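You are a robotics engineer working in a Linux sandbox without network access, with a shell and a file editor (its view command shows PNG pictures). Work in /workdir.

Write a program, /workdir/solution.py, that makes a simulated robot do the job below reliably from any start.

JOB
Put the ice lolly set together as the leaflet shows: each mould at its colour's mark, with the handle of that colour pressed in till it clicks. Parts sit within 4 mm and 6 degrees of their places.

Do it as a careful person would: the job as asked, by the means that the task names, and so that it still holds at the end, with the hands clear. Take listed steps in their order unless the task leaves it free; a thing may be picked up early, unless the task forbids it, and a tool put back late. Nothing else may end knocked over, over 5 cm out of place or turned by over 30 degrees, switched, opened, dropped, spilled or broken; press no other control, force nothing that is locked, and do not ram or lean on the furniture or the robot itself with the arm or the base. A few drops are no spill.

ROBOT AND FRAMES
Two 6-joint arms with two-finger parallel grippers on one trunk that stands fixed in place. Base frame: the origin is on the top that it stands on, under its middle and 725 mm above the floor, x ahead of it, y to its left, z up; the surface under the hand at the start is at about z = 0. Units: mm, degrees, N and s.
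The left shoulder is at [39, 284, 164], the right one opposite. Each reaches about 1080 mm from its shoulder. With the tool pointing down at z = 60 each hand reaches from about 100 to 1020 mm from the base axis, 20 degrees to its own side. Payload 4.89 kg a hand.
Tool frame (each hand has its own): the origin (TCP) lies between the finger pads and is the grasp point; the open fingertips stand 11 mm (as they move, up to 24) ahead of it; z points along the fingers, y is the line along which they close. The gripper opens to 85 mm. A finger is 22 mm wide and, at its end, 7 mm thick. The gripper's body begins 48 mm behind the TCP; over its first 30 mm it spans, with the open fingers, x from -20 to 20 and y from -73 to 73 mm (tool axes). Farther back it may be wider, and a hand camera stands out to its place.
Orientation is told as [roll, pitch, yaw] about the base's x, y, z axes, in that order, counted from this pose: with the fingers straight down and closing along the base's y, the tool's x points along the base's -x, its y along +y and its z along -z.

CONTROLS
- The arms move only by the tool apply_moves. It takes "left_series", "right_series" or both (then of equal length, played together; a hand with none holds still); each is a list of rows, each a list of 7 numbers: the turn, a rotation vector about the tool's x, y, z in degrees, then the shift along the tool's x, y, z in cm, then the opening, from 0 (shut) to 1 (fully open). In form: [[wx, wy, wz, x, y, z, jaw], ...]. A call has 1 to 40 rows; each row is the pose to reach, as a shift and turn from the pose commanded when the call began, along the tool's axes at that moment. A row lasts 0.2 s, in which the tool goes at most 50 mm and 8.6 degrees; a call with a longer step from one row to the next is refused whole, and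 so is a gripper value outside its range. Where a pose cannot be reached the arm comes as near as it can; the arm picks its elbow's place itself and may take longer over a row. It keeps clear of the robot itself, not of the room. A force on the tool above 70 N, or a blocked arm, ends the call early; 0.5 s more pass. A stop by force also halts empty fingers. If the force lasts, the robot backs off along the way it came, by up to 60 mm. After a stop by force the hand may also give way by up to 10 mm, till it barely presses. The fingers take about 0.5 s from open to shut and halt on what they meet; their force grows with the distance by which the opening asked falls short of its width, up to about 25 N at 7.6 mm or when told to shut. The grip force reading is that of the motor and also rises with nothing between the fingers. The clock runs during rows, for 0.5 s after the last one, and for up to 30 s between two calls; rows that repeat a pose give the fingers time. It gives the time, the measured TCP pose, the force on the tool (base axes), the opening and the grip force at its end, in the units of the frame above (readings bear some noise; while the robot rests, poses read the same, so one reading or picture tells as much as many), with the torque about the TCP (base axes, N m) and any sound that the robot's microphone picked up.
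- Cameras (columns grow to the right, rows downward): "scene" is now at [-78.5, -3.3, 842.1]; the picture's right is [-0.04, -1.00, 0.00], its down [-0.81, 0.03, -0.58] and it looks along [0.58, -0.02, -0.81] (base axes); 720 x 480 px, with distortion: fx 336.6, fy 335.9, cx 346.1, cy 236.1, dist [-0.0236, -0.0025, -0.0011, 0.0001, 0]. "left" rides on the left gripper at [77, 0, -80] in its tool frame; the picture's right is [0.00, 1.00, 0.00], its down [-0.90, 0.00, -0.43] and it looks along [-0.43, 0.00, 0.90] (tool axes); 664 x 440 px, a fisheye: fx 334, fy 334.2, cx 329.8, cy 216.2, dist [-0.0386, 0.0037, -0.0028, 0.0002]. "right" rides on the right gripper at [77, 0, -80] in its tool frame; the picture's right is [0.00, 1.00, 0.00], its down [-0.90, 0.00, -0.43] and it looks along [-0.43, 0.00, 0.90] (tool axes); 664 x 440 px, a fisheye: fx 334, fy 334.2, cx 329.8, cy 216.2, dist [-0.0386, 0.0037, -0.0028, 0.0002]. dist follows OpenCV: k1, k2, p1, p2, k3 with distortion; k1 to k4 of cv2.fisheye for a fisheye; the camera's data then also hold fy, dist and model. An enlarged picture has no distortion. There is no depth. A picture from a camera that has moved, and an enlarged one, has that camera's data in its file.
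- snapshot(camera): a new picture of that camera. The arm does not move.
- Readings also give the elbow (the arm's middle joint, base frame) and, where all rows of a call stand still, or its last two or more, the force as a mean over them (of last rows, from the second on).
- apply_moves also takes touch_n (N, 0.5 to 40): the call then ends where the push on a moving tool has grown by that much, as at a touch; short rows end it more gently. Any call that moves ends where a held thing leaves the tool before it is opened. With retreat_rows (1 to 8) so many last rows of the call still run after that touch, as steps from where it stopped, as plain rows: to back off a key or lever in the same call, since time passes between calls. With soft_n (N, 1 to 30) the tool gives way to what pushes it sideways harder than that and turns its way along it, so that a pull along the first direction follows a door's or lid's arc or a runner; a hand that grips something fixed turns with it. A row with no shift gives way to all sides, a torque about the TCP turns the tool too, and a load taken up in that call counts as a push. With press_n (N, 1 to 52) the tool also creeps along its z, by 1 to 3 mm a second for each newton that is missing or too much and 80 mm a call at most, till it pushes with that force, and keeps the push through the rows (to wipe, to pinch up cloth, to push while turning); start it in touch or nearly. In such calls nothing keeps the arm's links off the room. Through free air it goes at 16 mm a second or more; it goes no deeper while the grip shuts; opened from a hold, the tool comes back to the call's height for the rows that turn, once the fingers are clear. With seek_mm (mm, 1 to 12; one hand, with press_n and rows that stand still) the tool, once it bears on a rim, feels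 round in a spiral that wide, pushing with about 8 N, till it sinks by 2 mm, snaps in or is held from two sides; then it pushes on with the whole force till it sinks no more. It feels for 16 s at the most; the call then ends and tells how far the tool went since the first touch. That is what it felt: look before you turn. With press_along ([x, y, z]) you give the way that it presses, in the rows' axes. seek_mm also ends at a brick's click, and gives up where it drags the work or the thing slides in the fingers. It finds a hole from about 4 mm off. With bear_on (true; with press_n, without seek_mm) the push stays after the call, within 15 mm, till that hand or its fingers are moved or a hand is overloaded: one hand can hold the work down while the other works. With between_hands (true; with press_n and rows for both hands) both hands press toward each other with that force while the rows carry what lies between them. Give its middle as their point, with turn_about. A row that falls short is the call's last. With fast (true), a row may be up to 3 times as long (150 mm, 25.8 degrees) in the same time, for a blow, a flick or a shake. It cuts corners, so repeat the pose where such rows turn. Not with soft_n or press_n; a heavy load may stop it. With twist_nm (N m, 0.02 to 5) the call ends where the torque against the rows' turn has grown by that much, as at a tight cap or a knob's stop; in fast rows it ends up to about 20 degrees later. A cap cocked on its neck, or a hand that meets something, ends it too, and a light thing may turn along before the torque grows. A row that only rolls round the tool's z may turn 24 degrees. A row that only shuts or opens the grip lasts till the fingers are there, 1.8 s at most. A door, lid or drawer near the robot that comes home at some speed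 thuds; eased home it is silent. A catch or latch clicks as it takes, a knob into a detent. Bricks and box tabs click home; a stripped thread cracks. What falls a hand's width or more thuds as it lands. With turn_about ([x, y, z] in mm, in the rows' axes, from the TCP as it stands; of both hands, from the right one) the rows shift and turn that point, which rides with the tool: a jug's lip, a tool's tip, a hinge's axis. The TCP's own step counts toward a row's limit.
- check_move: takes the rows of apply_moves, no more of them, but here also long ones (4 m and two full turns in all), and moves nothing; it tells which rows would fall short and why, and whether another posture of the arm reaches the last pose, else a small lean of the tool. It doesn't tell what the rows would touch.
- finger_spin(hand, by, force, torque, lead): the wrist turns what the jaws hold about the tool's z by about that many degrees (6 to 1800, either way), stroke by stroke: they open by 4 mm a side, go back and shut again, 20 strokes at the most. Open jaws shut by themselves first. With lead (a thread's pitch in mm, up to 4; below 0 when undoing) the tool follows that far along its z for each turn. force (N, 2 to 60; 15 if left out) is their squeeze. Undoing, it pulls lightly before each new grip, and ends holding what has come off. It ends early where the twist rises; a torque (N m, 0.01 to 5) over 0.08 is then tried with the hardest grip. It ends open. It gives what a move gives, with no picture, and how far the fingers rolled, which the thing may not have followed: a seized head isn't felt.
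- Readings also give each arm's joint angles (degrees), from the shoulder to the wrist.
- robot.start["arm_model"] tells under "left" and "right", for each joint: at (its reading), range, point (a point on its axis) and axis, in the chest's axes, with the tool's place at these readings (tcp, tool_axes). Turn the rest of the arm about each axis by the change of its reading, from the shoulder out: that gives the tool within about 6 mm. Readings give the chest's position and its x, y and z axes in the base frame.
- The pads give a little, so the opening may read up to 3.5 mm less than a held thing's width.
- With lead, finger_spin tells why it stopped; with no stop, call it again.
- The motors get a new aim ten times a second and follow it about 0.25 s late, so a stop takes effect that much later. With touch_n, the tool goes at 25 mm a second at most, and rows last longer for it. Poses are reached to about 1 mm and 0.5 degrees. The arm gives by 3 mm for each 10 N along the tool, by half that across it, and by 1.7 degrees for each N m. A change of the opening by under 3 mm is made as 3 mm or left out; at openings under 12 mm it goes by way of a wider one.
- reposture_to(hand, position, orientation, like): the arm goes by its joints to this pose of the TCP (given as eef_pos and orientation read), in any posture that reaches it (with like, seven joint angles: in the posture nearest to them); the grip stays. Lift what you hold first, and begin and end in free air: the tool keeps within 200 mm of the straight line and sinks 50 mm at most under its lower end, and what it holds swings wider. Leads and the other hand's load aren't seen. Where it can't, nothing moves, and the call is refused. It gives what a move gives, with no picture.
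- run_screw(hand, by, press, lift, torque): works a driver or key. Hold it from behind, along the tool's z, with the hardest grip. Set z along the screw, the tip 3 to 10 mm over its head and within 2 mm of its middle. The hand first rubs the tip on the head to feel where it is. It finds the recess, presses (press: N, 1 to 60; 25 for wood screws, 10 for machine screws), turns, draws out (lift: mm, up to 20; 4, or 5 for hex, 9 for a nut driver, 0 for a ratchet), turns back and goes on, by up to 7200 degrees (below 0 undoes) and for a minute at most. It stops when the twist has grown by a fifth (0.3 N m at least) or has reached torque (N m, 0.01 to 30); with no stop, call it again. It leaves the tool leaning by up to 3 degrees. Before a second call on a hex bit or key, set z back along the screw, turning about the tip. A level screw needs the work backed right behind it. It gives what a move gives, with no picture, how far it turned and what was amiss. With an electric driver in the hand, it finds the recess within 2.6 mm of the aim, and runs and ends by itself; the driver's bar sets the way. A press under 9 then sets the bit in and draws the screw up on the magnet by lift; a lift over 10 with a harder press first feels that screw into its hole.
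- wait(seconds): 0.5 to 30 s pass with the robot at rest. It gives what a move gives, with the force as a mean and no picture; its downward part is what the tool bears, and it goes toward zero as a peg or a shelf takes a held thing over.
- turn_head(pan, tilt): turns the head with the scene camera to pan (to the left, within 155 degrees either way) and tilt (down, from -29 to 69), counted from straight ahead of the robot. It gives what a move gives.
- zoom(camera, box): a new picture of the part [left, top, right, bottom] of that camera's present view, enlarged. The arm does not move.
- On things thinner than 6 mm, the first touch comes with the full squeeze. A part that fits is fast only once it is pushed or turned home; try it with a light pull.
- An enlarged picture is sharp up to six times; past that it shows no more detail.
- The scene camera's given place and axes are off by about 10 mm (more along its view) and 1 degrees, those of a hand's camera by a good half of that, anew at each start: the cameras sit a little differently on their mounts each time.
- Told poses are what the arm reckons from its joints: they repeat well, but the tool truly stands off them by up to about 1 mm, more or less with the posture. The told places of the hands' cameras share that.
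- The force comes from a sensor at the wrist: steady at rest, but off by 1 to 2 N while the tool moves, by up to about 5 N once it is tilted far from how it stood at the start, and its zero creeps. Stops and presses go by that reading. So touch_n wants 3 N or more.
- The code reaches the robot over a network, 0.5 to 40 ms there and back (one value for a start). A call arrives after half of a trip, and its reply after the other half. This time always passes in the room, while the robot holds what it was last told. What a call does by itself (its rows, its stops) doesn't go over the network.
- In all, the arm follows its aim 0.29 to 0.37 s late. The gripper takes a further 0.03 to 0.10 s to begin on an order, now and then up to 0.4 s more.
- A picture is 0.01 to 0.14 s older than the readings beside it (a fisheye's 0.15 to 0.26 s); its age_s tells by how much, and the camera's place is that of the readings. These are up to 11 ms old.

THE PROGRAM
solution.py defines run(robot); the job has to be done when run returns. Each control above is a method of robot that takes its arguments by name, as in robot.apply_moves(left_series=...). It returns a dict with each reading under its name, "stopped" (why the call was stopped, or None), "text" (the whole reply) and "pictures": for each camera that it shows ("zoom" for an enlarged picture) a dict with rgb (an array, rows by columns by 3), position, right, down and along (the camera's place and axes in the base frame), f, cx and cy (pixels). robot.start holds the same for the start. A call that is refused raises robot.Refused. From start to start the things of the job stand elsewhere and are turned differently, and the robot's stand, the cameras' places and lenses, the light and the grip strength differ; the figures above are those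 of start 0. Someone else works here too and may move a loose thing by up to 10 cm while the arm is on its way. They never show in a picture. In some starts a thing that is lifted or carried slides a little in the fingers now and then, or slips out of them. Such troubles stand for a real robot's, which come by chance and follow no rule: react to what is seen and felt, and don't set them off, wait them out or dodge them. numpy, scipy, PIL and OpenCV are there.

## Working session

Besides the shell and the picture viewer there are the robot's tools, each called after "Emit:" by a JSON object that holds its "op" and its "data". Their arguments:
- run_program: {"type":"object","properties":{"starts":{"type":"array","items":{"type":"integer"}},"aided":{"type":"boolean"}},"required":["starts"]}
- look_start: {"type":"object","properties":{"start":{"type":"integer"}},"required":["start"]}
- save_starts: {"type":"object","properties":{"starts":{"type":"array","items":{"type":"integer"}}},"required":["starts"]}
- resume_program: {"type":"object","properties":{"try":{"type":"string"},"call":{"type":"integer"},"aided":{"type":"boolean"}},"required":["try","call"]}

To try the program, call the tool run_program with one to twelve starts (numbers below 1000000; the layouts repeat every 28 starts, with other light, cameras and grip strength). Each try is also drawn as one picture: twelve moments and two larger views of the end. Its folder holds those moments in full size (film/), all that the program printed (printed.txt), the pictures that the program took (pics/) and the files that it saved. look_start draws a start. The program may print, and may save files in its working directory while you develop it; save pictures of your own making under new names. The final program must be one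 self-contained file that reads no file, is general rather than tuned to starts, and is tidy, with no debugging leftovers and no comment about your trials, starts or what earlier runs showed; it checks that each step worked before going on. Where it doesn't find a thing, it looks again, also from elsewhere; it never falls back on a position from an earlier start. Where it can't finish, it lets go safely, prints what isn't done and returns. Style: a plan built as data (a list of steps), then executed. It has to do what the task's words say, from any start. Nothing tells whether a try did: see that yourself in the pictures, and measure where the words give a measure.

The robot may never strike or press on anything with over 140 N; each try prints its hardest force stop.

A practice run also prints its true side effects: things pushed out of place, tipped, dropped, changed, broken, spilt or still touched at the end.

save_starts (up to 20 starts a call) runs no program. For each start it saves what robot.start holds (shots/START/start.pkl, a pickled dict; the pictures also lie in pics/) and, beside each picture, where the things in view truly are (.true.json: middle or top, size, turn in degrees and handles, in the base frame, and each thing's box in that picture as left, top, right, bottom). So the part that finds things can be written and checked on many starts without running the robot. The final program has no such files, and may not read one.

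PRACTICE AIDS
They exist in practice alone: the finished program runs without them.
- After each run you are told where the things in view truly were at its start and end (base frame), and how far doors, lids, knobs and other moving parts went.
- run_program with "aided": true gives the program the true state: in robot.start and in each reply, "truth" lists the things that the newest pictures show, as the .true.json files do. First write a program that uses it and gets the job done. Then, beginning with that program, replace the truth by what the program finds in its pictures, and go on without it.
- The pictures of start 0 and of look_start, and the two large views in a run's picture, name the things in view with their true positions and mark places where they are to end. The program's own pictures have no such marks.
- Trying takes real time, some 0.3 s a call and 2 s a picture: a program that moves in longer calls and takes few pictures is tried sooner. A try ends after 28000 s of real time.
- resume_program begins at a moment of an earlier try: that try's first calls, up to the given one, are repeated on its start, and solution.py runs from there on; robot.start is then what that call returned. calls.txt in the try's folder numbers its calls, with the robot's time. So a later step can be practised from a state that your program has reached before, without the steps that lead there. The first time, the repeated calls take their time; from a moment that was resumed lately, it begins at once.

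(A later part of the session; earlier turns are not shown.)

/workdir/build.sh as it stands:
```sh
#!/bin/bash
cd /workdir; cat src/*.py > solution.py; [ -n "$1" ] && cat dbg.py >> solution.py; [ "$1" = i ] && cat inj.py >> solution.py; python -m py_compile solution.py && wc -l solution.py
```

```bash
cd /workdir && ./build.sh && python lint.py; awk 'length>120' solution.py | head; grep -n -i -E "pickle|open\(|truth|INJECT|dbg|debug" solution.py | head; wc solution.py; ls
```

```text
1766 solution.py
unused def run
 1766 10107 86881 solution.py
__pycache__
a.txt
b.txt
base.py
build.sh
cal0.npy
col.py
col2.py
dbg.py
door.py
e1.py
ed.py
exp_arm.py
inj.py
inj_drop.py
kin.py
kin2.py
lab.py
leaf.png
lg.sh
lint.py
m.png
m1.png
m2.png
mc.py
meas.py
meas2.py
meas3.py
mont.py
mouth.pkl
o1.txt
o2.txt
pics
runs
see.py
shots
show.sh
sm.sh
solution.py
src
src_022
src_025
src_029
start0
t1.py
t10.py
t11.py
t12.py
t13.py
t14.py
t15.py
t16.py
t17.py
t18.py
t19.py
t2.py
t20.py
t21.py
t22.py
t3.py
t4.py
t5.py
t6.py
t7.py
t8.py
t9.py
tr.py
worst.pkl
```

Emit:
{"op": "run_program", "data": {"starts": [653930,745743,261988,306733,449984,288929,955807,700009,700022,700026,700014,700001]}}

```text
start 653930: the program ran to its end; ended at 718 s after 339 calls; force stops 0; side effects: none; picture: runs/032_start653930/film.png
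truly, at the start (base frame, mm): lolly frame middle [269.0, -71.0, 30.0], turned 135.0 degrees; red lolly mould middle [663.0, -303.0, 36.0], turned -136.0 degrees; orange lolly mould middle [588.0, -345.0, 36.0], turned 161.0 degrees; yellow lolly mould middle [477.0, -173.0, 48.0], turned 135.0 degrees; green lolly mould middle [424.0, -226.0, 48.0], turned 135.0 degrees; blue lolly mould middle [490.0, -239.0, 48.0], turned -26.0 degrees; purple lolly mould middle [551.0, -190.0, 48.0], turned -140.0 degrees; red lolly handle middle [187.0, 95.0, 64.0], turned 135.0 degrees; orange lolly handle middle [255.0, 255.0, 64.0], turned 135.0 degrees; yellow lolly handle middle [198.0, 198.0, 64.0], turned 135.0 degrees; green lolly handle middle [301.0, 209.0, 64.0], turned 135.0 degrees; blue lolly handle middle [141.0, 141.0, 64.0], turned 135.0 degrees; purple lolly handle middle [244.0, 152.0, 64.0], turned 135.0 degrees; lolly stand middle [414.0, 11.0, 39.0], turned 135.0 degrees; lolly board middle [389.0, -35.0, 33.0], turned 135.0 degrees; lolly leaflet middle [241.0, -267.0, 133.0], turned 137.0 degrees
truly, at the end (base frame, mm): lolly frame middle [413.0, 11.0, 56.0], turned 135.0 degrees; red lolly mould middle [506.0, -81.0, 58.0], turned -137.0 degrees; orange lolly mould middle [469.0, -44.0, 58.0], turned 176.0 degrees; yellow lolly mould middle [432.0, -8.0, 58.0], turned 150.0 degrees; green lolly mould middle [394.0, 30.0, 58.0], turned 150.0 degrees; blue lolly mould middle [358.0, 68.0, 58.0], turned 156.0 degrees; purple lolly mould middle [319.0, 103.0, 58.0], turned -115.0 degrees; red lolly handle middle [506.0, -81.0, 86.0], turned 90.0 degrees; orange lolly handle middle [469.0, -44.0, 86.0], turned 104.0 degrees; yellow lolly handle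 middle [432.0, -8.0, 86.0], turned 150.0 degrees; green lolly handle middle [394.0, 30.0, 86.0], turned 121.0 degrees; blue lolly handle middle [358.0, 68.0, 86.0], turned 149.0 degrees; purple lolly handle middle [319.0, 103.0, 86.0], turned 135.0 degrees
blue mould to its mark: the blue mould slipped out of the fingers
blue mould to its mark: the blue mould slipped out of the fingers
The lolly set is put together.

start 745743: the program ran to its end; ended at 550 s after 280 calls; force stops 0; side effects: none; picture: runs/032_start745743/film.png
truly, at the start (base frame, mm): lolly frame middle [269.0, -71.0, 30.0], turned 135.0 degrees; red lolly mould middle [624.0, -337.0, 36.0], turned 27.0 degrees; orange lolly mould middle [573.0, -389.0, 36.0], turned 16.0 degrees; yellow lolly mould middle [442.0, -153.0, 48.0], turned -39.0 degrees; green lolly mould middle [424.0, -226.0, 48.0], turned 135.0 degrees; blue lolly mould middle [474.0, -276.0, 48.0], turned 135.0 degrees; purple lolly mould middle [527.0, -223.0, 48.0], turned 135.0 degrees; red lolly handle middle [187.0, 95.0, 64.0], turned 135.0 degrees; orange lolly handle middle [255.0, 255.0, 64.0], turned 135.0 degrees; yellow lolly handle middle [198.0, 198.0, 64.0], turned 135.0 degrees; green lolly handle middle [301.0, 209.0, 64.0], turned 135.0 degrees; blue lolly handle middle [141.0, 141.0, 64.0], turned 135.0 degrees; purple lolly handle middle [244.0, 152.0, 64.0], turned 135.0 degrees; lolly leaflet middle [178.0, -268.0, 133.0], turned 127.0 degrees; lolly stand middle [414.0, 11.0, 39.0], turned 135.0 degrees; lolly board middle [389.0, -35.0, 33.0], turned 135.0 degrees
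truly, at the end (base frame, mm): lolly frame middle [415.0, 11.0, 56.0], turned 135.0 degrees; red lolly mould middle [507.0, -81.0, 58.0], turned 42.0 degrees; orange lolly mould middle [470.0, -44.0, 58.0], turned 30.0 degrees; yellow lolly mould middle [434.0, -7.0, 58.0], turned -24.0 degrees; green lolly mould middle [397.0, 30.0, 58.0], turned 151.0 degrees; blue lolly mould middle [359.0, 66.0, 58.0], turned 150.0 degrees; purple lolly mould middle [322.0, 104.0, 58.0], turned 150.0 degrees; red lolly handle middle [507.0, -81.0, 86.0], turned 150.0 degrees; orange lolly handle middle [470.0, -44.0, 86.0], turned 108.0 degrees; yellow lolly handle middle [434.0, -7.0, 86.0], turned 120.0 degrees; green lolly handle middle [397.0, 30.0, 86.0], turned 120.0 degrees; blue lolly handle middle [359.0, 66.0, 86.0], turned 150.0 degrees; purple lolly handle middle [322.0, 104.0, 86.0], turned 135.0 degrees
orange mould to its mark: the orange mould does not sit in its place
The lolly set is put together.

start 261988: the program ran to its end; ended at 546 s after 277 calls; force stops 0; side effects: none; picture: runs/032_start261988/film.png
truly, at the start (base frame, mm): lolly frame middle [390.0, 10.0, 30.0], turned 90.0 degrees; red lolly mould middle [476.0, -387.0, 48.0], turned -151.0 degrees; orange lolly mould middle [361.0, -443.0, 36.0], turned -34.0 degrees; yellow lolly mould middle [465.0, -210.0, 48.0], turned 90.0 degrees; green lolly mould middle [390.0, -210.0, 48.0], turned 90.0 degrees; blue lolly mould middle [390.0, -280.0, 48.0], turned 90.0 degrees; purple lolly mould middle [465.0, -280.0, 48.0], turned 90.0 degrees; red lolly handle middle [450.0, 185.0, 64.0], turned 90.0 degrees; orange lolly handle middle [610.0, 250.0, 64.0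], turned 90.0 degrees; yellow lolly handle middle [530.0, 250.0, 64.0], turned 90.0 degrees; green lolly handle middle [610.0, 185.0, 64.0], turned 90.0 degrees; blue lolly handle middle [450.0, 250.0, 64.0], turned 90.0 degrees; purple lolly handle middle [530.0, 185.0, 64.0], turned 90.0 degrees; lolly board middle [500.0, -50.0, 33.0], turned 90.0 degrees; lolly stand middle [550.0, -35.0, 39.0], turned 90.0 degrees; lolly leaflet middle [191.0, -140.0, 133.0], turned 89.0 degrees
truly, at the end (base frame, mm): lolly frame middle [550.0, -36.0, 56.0], turned 90.0 degrees; red lolly mould middle [549.0, -166.0, 58.0], turned -151.0 degrees; orange lolly mould middle [551.0, -114.0, 58.0], turned -18.0 degrees; yellow lolly mould middle [550.0, -63.0, 58.0], turned 104.0 degrees; green lolly mould middle [551.0, -9.0, 58.0], turned 120.0 degrees; blue lolly mould middle [550.0, 42.0, 58.0], turned 120.0 degrees; purple lolly mould middle [550.0, 94.0, 58.0], turned 120.0 degrees; red lolly handle middle [549.0, -166.0, 86.0], turned 60.0 degrees; orange lolly handle middle [551.0, -114.0, 86.0], turned 60.0 degrees; yellow lolly handle middle [550.0, -63.0, 86.0], turned 60.0 degrees; green lolly handle middle [551.0, -9.0, 86.0], turned 75.0 degrees; blue lolly handle middle [550.0, 42.0, 86.0], turned 76.0 degrees; purple lolly handle middle [550.0, 94.0, 86.0], turned 78.0 degrees
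The lolly set is put together.

start 306733: the program ran to its end; ended at 548 s after 289 calls; force stops 0; side effects: none; picture: runs/032_start306733/film.png
truly, at the start (base frame, mm): lolly frame middle [339.0, -141.0, 30.0], turned 135.0 degrees; red lolly mould middle [733.0, -379.0, 36.0], turned -51.0 degrees; orange lolly mould middle [673.0, -412.0, 36.0], turned 119.0 degrees; yellow lolly mould middle [548.0, -244.0, 48.0], turned 135.0 degrees; green lolly mould middle [495.0, -297.0, 48.0], turned 135.0 degrees; blue lolly mould middle [544.0, -346.0, 48.0], turned 135.0 degrees; purple lolly mould middle [634.0, -260.0, 48.0], turned 10.0 degrees; red lolly handle middle [258.0, 25.0, 64.0], turned 135.0 degrees; orange lolly handle middle [325.0, 184.0, 64.0], turned 135.0 degrees; yellow lolly handle middle [269.0, 127.0, 64.0], turned 135.0 degrees; green lolly handle middle [371.0, 138.0, 64.0], turned 135.0 degrees; blue lolly handle middle [212.0, 71.0, 64.0], turned 135.0 degrees; purple lolly handle middle [315.0, 81.0, 64.0], turned 135.0 degrees; lolly leaflet middle [189.0, -251.0, 133.0], turned 128.0 degrees; lolly board middle [460.0, -106.0, 33.0], turned 135.0 degrees; lolly stand middle [484.0, -60.0, 39.0], turned 135.0 degrees
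truly, at the end (base frame, mm): lolly frame middle [485.0, -60.0, 56.0], turned 135.0 degrees; red lolly mould middle [577.0, -150.0, 58.0], turned -51.0 degrees; orange lolly mould middle [539.0, -114.0, 58.0], turned 103.0 degrees; yellow lolly mould middle [502.0, -79.0, 58.0], turned -180.0 degrees; green lolly mould middle [466.0, -41.0, 58.0], turned 150.0 degrees; blue lolly mould middle [430.0, -3.0, 58.0], turned 150.0 degrees; purple lolly mould middle [393.0, 32.0, 58.0], turned 11.0 degrees; red lolly handle middle [577.0, -150.0, 86.0], turned 149.0 degrees; orange lolly handle middle [539.0, -114.0, 86.0], turned 120.0 degrees; yellow lolly handle middle [502.0, -79.0, 86.0], turned 134.0 degrees; green lolly handle middle [466.0, -41.0, 86.0], turned 120.0 degrees; blue lolly handle middle [430.0, -3.0, 86.0], turned 150.0 degrees; purple lolly handle middle [393.0, 32.0, 86.0], turned 135.0 degrees
yellow mould to its mark: the yellow mould slipped out of the fingers
The lolly set is put together.

start 449984: the program ran to its end; ended at 527 s after 268 calls; force stops 0; side effects: none; picture: runs/032_start449984/film.png
truly, at the start (base frame, mm): lolly frame middle [269.0, -71.0, 30.0], turned 135.0 degrees; red lolly mould middle [617.0, -250.0, 48.0], turned 76.0 degrees; orange lolly mould middle [569.0, -363.0, 36.0], turned 107.0 degrees; yellow lolly mould middle [477.0, -173.0, 48.0], turned 135.0 degrees; green lolly mould middle [424.0, -226.0, 48.0], turned 135.0 degrees; blue lolly mould middle [474.0, -276.0, 48.0], turned 135.0 degrees; purple lolly mould middle [527.0, -223.0, 48.0], turned 135.0 degrees; red lolly handle middle [187.0, 95.0, 64.0], turned 135.0 degrees; orange lolly handle middle [255.0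, 255.0, 64.0], turned 135.0 degrees; yellow lolly handle middle [198.0, 198.0, 64.0], turned 135.0 degrees; green lolly handle middle [301.0, 209.0, 64.0], turned 135.0 degrees; blue lolly handle middle [141.0, 141.0, 64.0], turned 135.0 degrees; purple lolly handle middle [244.0, 152.0, 64.0], turned 135.0 degrees; lolly stand middle [414.0, 11.0, 39.0], turned 135.0 degrees; lolly board middle [389.0, -35.0, 33.0], turned 135.0 degrees; lolly leaflet middle [178.0, -242.0, 133.0], turned 131.0 degrees
truly, at the end (base frame, mm): lolly frame middle [413.0, 11.0, 56.0], turned 135.0 degrees; red lolly mould middle [505.0, -81.0, 58.0], turned 76.0 degrees; orange lolly mould middle [469.0, -43.0, 58.0], turned 122.0 degrees; yellow lolly mould middle [431.0, -7.0, 58.0], turned 151.0 degrees; green lolly mould middle [394.0, 30.0, 58.0], turned 150.0 degrees; blue lolly mould middle [358.0, 67.0, 58.0], turned 150.0 degrees; purple lolly mould middle [319.0, 102.0, 58.0], turned 150.0 degrees; red lolly handle middle [505.0, -81.0, 86.0], turned 150.0 degrees; orange lolly handle middle [469.0, -43.0, 86.0], turned 105.0 degrees; yellow lolly handle middle [431.0, -7.0, 86.0], turned 120.0 degrees; green lolly handle middle [394.0, 30.0, 86.0], turned 120.0 degrees; blue lolly handle middle [358.0, 67.0, 86.0], turned 151.0 degrees; purple lolly handle middle [319.0, 102.0, 86.0], turned 135.0 degrees
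The lolly set is put together.

start 288929: the program ran to its end; ended at 660 s after 314 calls; force stops 0; side effects: none; picture: runs/032_start288929/film.png
truly, at the start (base frame, mm): lolly frame middle [390.0, -90.0, 30.0], turned 90.0 degrees; red lolly mould middle [512.0, -489.0, 48.0], turned 86.0 degrees; orange lolly mould middle [424.0, -525.0, 36.0], turned -32.0 degrees; yellow lolly mould middle [465.0, -310.0, 48.0], turned 90.0 degrees; green lolly mould middle [390.0, -310.0, 48.0], turned 90.0 degrees; blue lolly mould middle [390.0, -380.0, 48.0], turned 90.0 degrees; purple lolly mould middle [465.0, -380.0, 48.0], turned 90.0 degrees; red lolly handle middle [450.0, 85.0, 64.0], turned 90.0 degrees; orange lolly handle middle [610.0, 150.0, 64.0], turned 90.0 degrees; yellow lolly handle middle [530.0, 150.0, 64.0], turned 90.0 degrees; green lolly handle middle [610.0, 85.0, 64.0], turned 90.0 degrees; blue lolly handle middle [450.0, 150.0, 64.0], turned 90.0 degrees; purple lolly handle middle [530.0, 85.0, 64.0], turned 90.0 degrees; lolly board middle [500.0, -150.0, 33.0], turned 90.0 degrees; lolly stand middle [550.0, -135.0, 39.0], turned 90.0 degrees; lolly leaflet middle [192.0, -66.0, 133.0], turned 87.0 degrees
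truly, at the end (base frame, mm): lolly frame middle [550.0, -135.0, 56.0], turned 90.0 degrees; red lolly mould middle [549.0, -266.0, 58.0], turned 86.0 degrees; orange lolly mould middle [551.0, -214.0, 58.0], turned -17.0 degrees; yellow lolly mould middle [550.0, -162.0, 58.0], turned 89.0 degrees; green lolly mould middle [549.0, -110.0, 58.0], turned 105.0 degrees; blue lolly mould middle [551.0, -57.0, 58.0], turned 135.0 degrees; purple lolly mould middle [550.0, -7.0, 58.0], turned 135.0 degrees; red lolly handle middle [549.0, -266.0, 86.0], turned 74.0 degrees; orange lolly handle middle [551.0, -214.0, 86.0], turned 60.0 degrees; yellow lolly handle middle [550.0, -162.0, 86.0], turned 60.0 degrees; green lolly handle middle [549.0, -110.0, 86.0], turned 75.0 degrees; blue lolly handle middle [551.0, -57.0, 86.0], turned 75.0 degrees; purple lolly handle middle [550.0, -7.0, 86.0], turned 89.0 degrees
The lolly set is put together.

start 955807: the program ran to its end; ended at 529 s after 272 calls; force stops 0; side effects: none; picture: runs/032_start955807/film.png
truly, at the start (base frame, mm): lolly frame middle [269.0, -71.0, 30.0], turned 135.0 degrees; red lolly mould middle [594.0, -369.0, 36.0], turned -152.0 degrees; orange lolly mould middle [523.0, -325.0, 48.0], turned 135.0 degrees; yellow lolly mould middle [477.0, -173.0, 48.0], turned 135.0 degrees; green lolly mould middle [424.0, -226.0, 48.0], turned 135.0 degrees; blue lolly mould middle [474.0, -276.0, 48.0], turned 135.0 degrees; purple lolly mould middle [527.0, -223.0, 48.0], turned 135.0 degrees; red lolly handle middle [187.0, 95.0, 64.0], turned 135.0 degrees; orange lolly handle middle [255.0, 255.0, 64.0], turned 135.0 degrees; yellow lolly handle middle [198.0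, 198.0, 64.0], turned 135.0 degrees; green lolly handle middle [301.0, 209.0, 64.0], turned 135.0 degrees; blue lolly handle middle [141.0, 141.0, 64.0], turned 135.0 degrees; purple lolly handle middle [244.0, 152.0, 64.0], turned 135.0 degrees; lolly stand middle [414.0, 11.0, 39.0], turned 135.0 degrees; lolly board middle [389.0, -35.0, 33.0], turned 135.0 degrees
truly, at the end (base frame, mm): lolly frame middle [413.0, 10.0, 56.0], turned 135.0 degrees; red lolly mould middle [504.0, -82.0, 58.0], turned -137.0 degrees; orange lolly mould middle [468.0, -45.0, 58.0], turned 150.0 degrees; yellow lolly mould middle [434.0, -8.0, 58.0], turned 150.0 degrees; green lolly mould middle [394.0, 29.0, 58.0], turned 150.0 degrees; blue lolly mould middle [360.0, 66.0, 58.0], turned 150.0 degrees; purple lolly mould middle [320.0, 103.0, 58.0], turned 150.0 degrees; red lolly handle middle [504.0, -82.0, 86.0], turned 150.0 degrees; orange lolly handle middle [468.0, -45.0, 86.0], turned 105.0 degrees; yellow lolly handle middle [434.0, -8.0, 86.0], turned 120.0 degrees; green lolly handle middle [394.0, 29.0, 86.0], turned 120.0 degrees; blue lolly handle middle [360.0, 66.0, 86.0], turned 150.0 degrees; purple lolly handle middle [320.0, 103.0, 86.0], turned 135.0 degrees
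The lolly set is put together.

start 700009: the program ran to its end; ended at 700 s after 332 calls; force stops 0; side effects: none; picture: runs/032_start700009/film.png
truly, at the start (base frame, mm): lolly frame middle [390.0, -40.0, 30.0], turned 90.0 degrees; red lolly mould middle [526.0, -486.0, 18.0], turned 5.0 degrees; orange lolly mould middle [390.0, -400.0, 48.0], turned 90.0 degrees; yellow lolly mould middle [479.0, -219.0, 48.0], turned -18.0 degrees; green lolly mould middle [390.0, -260.0, 48.0], turned 90.0 degrees; blue lolly mould middle [390.0, -330.0, 48.0], turned 90.0 degrees; purple lolly mould middle [510.0, -315.0, 48.0], turned -107.0 degrees; red lolly handle middle [450.0, 135.0, 64.0], turned 90.0 degrees; orange lolly handle middle [610.0, 200.0, 64.0], turned 90.0 degrees; yellow lolly handle middle [530.0, 200.0, 64.0], turned 90.0 degrees; green lolly handle middle [610.0, 135.0, 64.0], turned 90.0 degrees; blue lolly handle middle [450.0, 200.0, 64.0], turned 90.0 degrees; purple lolly handle middle [530.0, 135.0, 64.0], turned 90.0 degrees; lolly stand middle [550.0, -85.0, 39.0], turned 90.0 degrees; lolly board middle [500.0, -100.0, 33.0], turned 90.0 degrees; lolly leaflet middle [168.0, -36.0, 133.0], turned 86.0 degrees
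truly, at the end (base frame, mm): lolly frame middle [550.0, -86.0, 56.0], turned 90.0 degrees; red lolly mould middle [549.0, -215.0, 58.0], turned 24.0 degrees; orange lolly mould middle [550.0, -164.0, 58.0], turned 120.0 degrees; yellow lolly mould middle [549.0, -111.0, 58.0], turned -3.0 degrees; green lolly mould middle [549.0, -59.0, 58.0], turned 121.0 degrees; blue lolly mould middle [548.0, -9.0, 58.0], turned 135.0 degrees; purple lolly mould middle [550.0, 43.0, 58.0], turned -76.0 degrees; red lolly handle middle [549.0, -215.0, 86.0], turned 60.0 degrees; orange lolly handle middle [550.0, -164.0, 86.0], turned 60.0 degrees; yellow lolly handle middle [549.0, -111.0, 86.0], turned 60.0 degrees; green lolly handle middle [549.0, -59.0, 86.0], turned 76.0 degrees; blue lolly handle middle [548.0, -9.0, 86.0], turned 75.0 degrees; purple lolly handle middle [550.0, 43.0, 86.0], turned 75.0 degrees
The lolly set is put together.

start 700022: the program ran to its end; ended at 717 s after 336 calls; force stops 0; side effects: none; picture: runs/032_start700022/film.png
truly, at the start (base frame, mm): lolly frame middle [390.0, 10.0, 30.0], turned 90.0 degrees; red lolly mould middle [480.0, -429.0, 36.0], turned -131.0 degrees; orange lolly mould middle [446.0, -435.0, 17.0], turned -177.0 degrees; yellow lolly mould middle [465.0, -210.0, 48.0], turned 90.0 degrees; green lolly mould middle [390.0, -210.0, 48.0], turned 90.0 degrees; blue lolly mould middle [390.0, -280.0, 48.0], turned 90.0 degrees; purple lolly mould middle [465.0, -280.0, 48.0], turned 90.0 degrees; red lolly handle middle [450.0, 185.0, 64.0], turned 90.0 degrees; orange lolly handle middle [610.0, 250.0, 64.0], turned 90.0 degrees; yellow lolly handle middle [530.0, 250.0,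 64.0], turned 90.0 degrees; green lolly handle middle [610.0, 185.0, 64.0], turned 90.0 degrees; blue lolly handle middle [450.0, 250.0, 64.0], turned 90.0 degrees; purple lolly handle middle [530.0, 185.0, 64.0], turned 90.0 degrees; lolly stand middle [550.0, -35.0, 39.0], turned 90.0 degrees; lolly board middle [500.0, -50.0, 33.0], turned 90.0 degrees; lolly leaflet middle [212.0, -22.0, 133.0], turned 84.0 degrees
truly, at the end (base frame, mm): lolly frame middle [551.0, -35.0, 56.0], turned 90.0 degrees; red lolly mould middle [550.0, -164.0, 58.0], turned -116.0 degrees; orange lolly mould middle [550.0, -112.0, 58.0], turned 150.0 degrees; yellow lolly mould middle [552.0, -60.0, 58.0], turned 105.0 degrees; green lolly mould middle [550.0, -8.0, 58.0], turned 105.0 degrees; blue lolly mould middle [551.0, 43.0, 58.0], turned 120.0 degrees; purple lolly mould middle [551.0, 96.0, 58.0], turned 136.0 degrees; red lolly handle middle [550.0, -164.0, 86.0], turned 61.0 degrees; orange lolly handle middle [550.0, -112.0, 86.0], turned 61.0 degrees; yellow lolly handle middle [552.0, -60.0, 86.0], turned 60.0 degrees; green lolly handle middle [550.0, -8.0, 86.0], turned 75.0 degrees; blue lolly handle middle [551.0, 43.0, 86.0], turned 75.0 degrees; purple lolly handle middle [551.0, 96.0, 86.0], turned 75.0 degrees
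The lolly set is put together.

start 700026: the program ran to its end; ended at 812 s after 401 calls; force stops 0; side effects: none; picture: runs/032_start700026/film.png
truly, at the start (base frame, mm): lolly frame middle [390.0, -90.0, 30.0], turned 90.0 degrees; red lolly mould middle [480.0, -513.0, 36.0], turned -37.0 degrees; orange lolly mould middle [353.0, -530.0, 18.0], turned 0.0 degrees; yellow lolly mould middle [465.0, -310.0, 48.0], turned 90.0 degrees; green lolly mould middle [390.0, -310.0, 48.0], turned 90.0 degrees; blue lolly mould middle [390.0, -380.0, 48.0], turned 90.0 degrees; purple lolly mould middle [465.0, -380.0, 48.0], turned 90.0 degrees; red lolly handle middle [450.0, 85.0, 64.0], turned 90.0 degrees; orange lolly handle middle [610.0, 150.0, 64.0], turned 90.0 degrees; yellow lolly handle middle [530.0, 150.0, 64.0], turned 90.0 degrees; green lolly handle middle [610.0, 85.0, 64.0], turned 90.0 degrees; blue lolly handle middle [450.0, 150.0, 64.0], turned 90.0 degrees; purple lolly handle middle [530.0, 85.0, 64.0], turned 90.0 degrees; lolly leaflet middle [198.0, -118.0, 133.0], turned 81.0 degrees; lolly board middle [500.0, -150.0, 33.0], turned 90.0 degrees; lolly stand middle [550.0, -135.0, 39.0], turned 90.0 degrees
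truly, at the end (base frame, mm): lolly frame middle [551.0, -135.0, 56.0], turned 90.0 degrees; red lolly mould middle [551.0, -265.0, 58.0], turned 6.0 degrees; orange lolly mould middle [552.0, -213.0, 58.0], turned 124.0 degrees; yellow lolly mould middle [551.0, -160.0, 58.0], turned 90.0 degrees; green lolly mould middle [552.0, -108.0, 58.0], turned 105.0 degrees; blue lolly mould middle [551.0, -57.0, 58.0], turned 140.0 degrees; purple lolly mould middle [551.0, -4.0, 58.0], turned 129.0 degrees; red lolly handle middle [551.0, -265.0, 86.0], turned 75.0 degrees; orange lolly handle middle [552.0, -213.0, 86.0], turned 60.0 degrees; yellow lolly handle middle [551.0, -160.0, 86.0], turned 60.0 degrees; green lolly handle middle [552.0, -108.0, 86.0], turned 75.0 degrees; blue lolly handle middle [551.0, -57.0, 86.0], turned 76.0 degrees; purple lolly handle middle [551.0, -4.0, 86.0], turned 91.0 degrees
frame onto the stand's pins: the frame slipped out of the fingers
frame onto the stand's pins: the frame does not sit in its place
frame onto the stand's pins: the frame does not sit in its place
red mould to its mark: the red mould slipped out of the fingers
purple handle clicked in: the purple handle slipped out of the fingers
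The lolly set is put together.

start 700014: the program ran to its end; ended at 1393 s after 445 calls; force stops 0; side effects: lolly handle yellow on the floor; picture: runs/032_start700014/film.png
truly, at the start (base frame, mm): lolly frame middle [390.0, 10.0, 30.0], turned 90.0 degrees; red lolly mould middle [443.0, -441.0, 17.0], turned 0.0 degrees; orange lolly mould middle [390.0, -350.0, 48.0], turned 90.0 degrees; yellow lolly mould middle [465.0, -210.0, 48.0], turned 90.0 degrees; green lolly mould middle [390.0, -210.0, 48.0], turned 90.0 degrees; blue lolly mould middle [390.0, -280.0, 48.0], turned 90.0 degrees; purple lolly mould middle [465.0, -280.0, 48.0], turned 90.0 degrees; red lolly handle middle [450.0, 185.0, 64.0], turned 90.0 degrees; orange lolly handle middle [610.0, 250.0, 64.0], turned 90.0 degrees; yellow lolly handle middle [530.0, 250.0, 64.0], turned 90.0 degrees; green lolly handle middle [610.0, 185.0, 64.0], turned 90.0 degrees; blue lolly handle middle [450.0, 250.0, 64.0], turned 90.0 degrees; purple lolly handle middle [530.0, 185.0, 64.0], turned 90.0 degrees; lolly stand middle [550.0, -35.0, 39.0], turned 90.0 degrees; lolly board middle [500.0, -50.0, 33.0], turned 90.0 degrees; lolly leaflet middle [168.0, -92.0, 133.0], turned 90.0 degrees
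truly, at the end (base frame, mm): lolly frame middle [550.0, -34.0, 56.0], turned 90.0 degrees; red lolly mould middle [550.0, -166.0, 58.0], turned 15.0 degrees; orange lolly mould middle [550.0, -112.0, 58.0], turned 114.0 degrees; yellow lolly mould middle [548.0, -61.0, 58.0], turned 107.0 degrees; green lolly mould middle [550.0, -9.0, 58.0], turned 105.0 degrees; blue lolly mould middle [550.0, 44.0, 58.0], turned 118.0 degrees; purple lolly mould middle [550.0, 95.0, 58.0], turned 135.0 degrees; red lolly handle middle [550.0, -166.0, 86.0], turned 60.0 degrees; orange lolly handle middle [550.0, -112.0, 86.0], turned 54.0 degrees; yellow lolly handle middle [588.0, 183.0, -709.0], turned 149.0 degrees; green lolly handle middle [550.0, -9.0, 86.0], turned 64.0 degrees; blue lolly handle middle [550.0, 44.0, 86.0], turned 59.0 degrees; purple lolly handle middle [550.0, 95.0, 86.0], turned 75.0 degrees
yellow handle clicked in: the yellow handle slipped out of the fingers
yellow handle clicked in: the yellow handle is not between the fingers
yellow handle clicked in: the yellow handle cannot be reached by either hand
yellow handle clicked in: the yellow handle is not where it was
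yellow handle clicked in: not found: yellow handle
yellow handle clicked in: not found: yellow handle
Not done: yellow handle clicked in; look the set over

start 700001: the program ran to its end; ended at 804 s after 379 calls; force stops 0; side effects: none; picture: runs/032_start700001/film.png
truly, at the start (base frame, mm): lolly frame middle [269.0, -71.0, 30.0], turned 135.0 degrees; red lolly mould middle [679.0, -313.0, 17.0], turned -136.0 degrees; orange lolly mould middle [590.0, -340.0, 36.0], turned 134.0 degrees; yellow lolly mould middle [477.0, -173.0, 48.0], turned 135.0 degrees; green lolly mould middle [424.0, -226.0, 48.0], turned 135.0 degrees; blue lolly mould middle [474.0, -276.0, 48.0], turned 135.0 degrees; purple lolly mould middle [527.0, -223.0, 48.0], turned 135.0 degrees; red lolly handle middle [187.0, 95.0, 64.0], turned 135.0 degrees; orange lolly handle middle [255.0, 255.0, 64.0], turned 135.0 degrees; yellow lolly handle middle [198.0, 198.0, 64.0], turned 135.0 degrees; green lolly handle middle [301.0, 209.0, 64.0], turned 135.0 degrees; blue lolly handle middle [141.0, 141.0, 64.0], turned 135.0 degrees; purple lolly handle middle [244.0, 152.0, 64.0], turned 135.0 degrees; lolly stand middle [414.0, 11.0, 39.0], turned 135.0 degrees; lolly leaflet middle [169.0, -243.0, 133.0], turned 134.0 degrees; lolly board middle [389.0, -35.0, 33.0], turned 135.0 degrees
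truly, at the end (base frame, mm): lolly frame middle [414.0, 10.0, 56.0], turned 135.0 degrees; red lolly mould middle [507.0, -82.0, 58.0], turned 121.0 degrees; orange lolly mould middle [469.0, -45.0, 58.0], turned 149.0 degrees; yellow lolly mould middle [432.0, -7.0, 58.0], turned 150.0 degrees; green lolly mould middle [397.0, 28.0, 58.0], turned 150.0 degrees; blue lolly mould middle [358.0, 65.0, 58.0], turned 150.0 degrees; purple lolly mould middle [321.0, 103.0, 58.0], turned -60.0 degrees; red lolly handle middle [507.0, -82.0, 86.0], turned 150.0 degrees; orange lolly handle middle [469.0, -45.0, 86.0], turned 106.0 degrees; yellow lolly handle middle [432.0, -7.0, 86.0], turned 117.0 degrees; green lolly handle middle [397.0, 28.0, 86.0], turned 120.0 degrees; blue lolly handle middle [358.0, 65.0, 86.0], turned 150.0 degrees; purple lolly handle middle [321.0, 103.0, 86.0], turned 135.0 degrees
purple mould to its mark: the purple mould slipped out of the fingers
The lolly set is put together.
```

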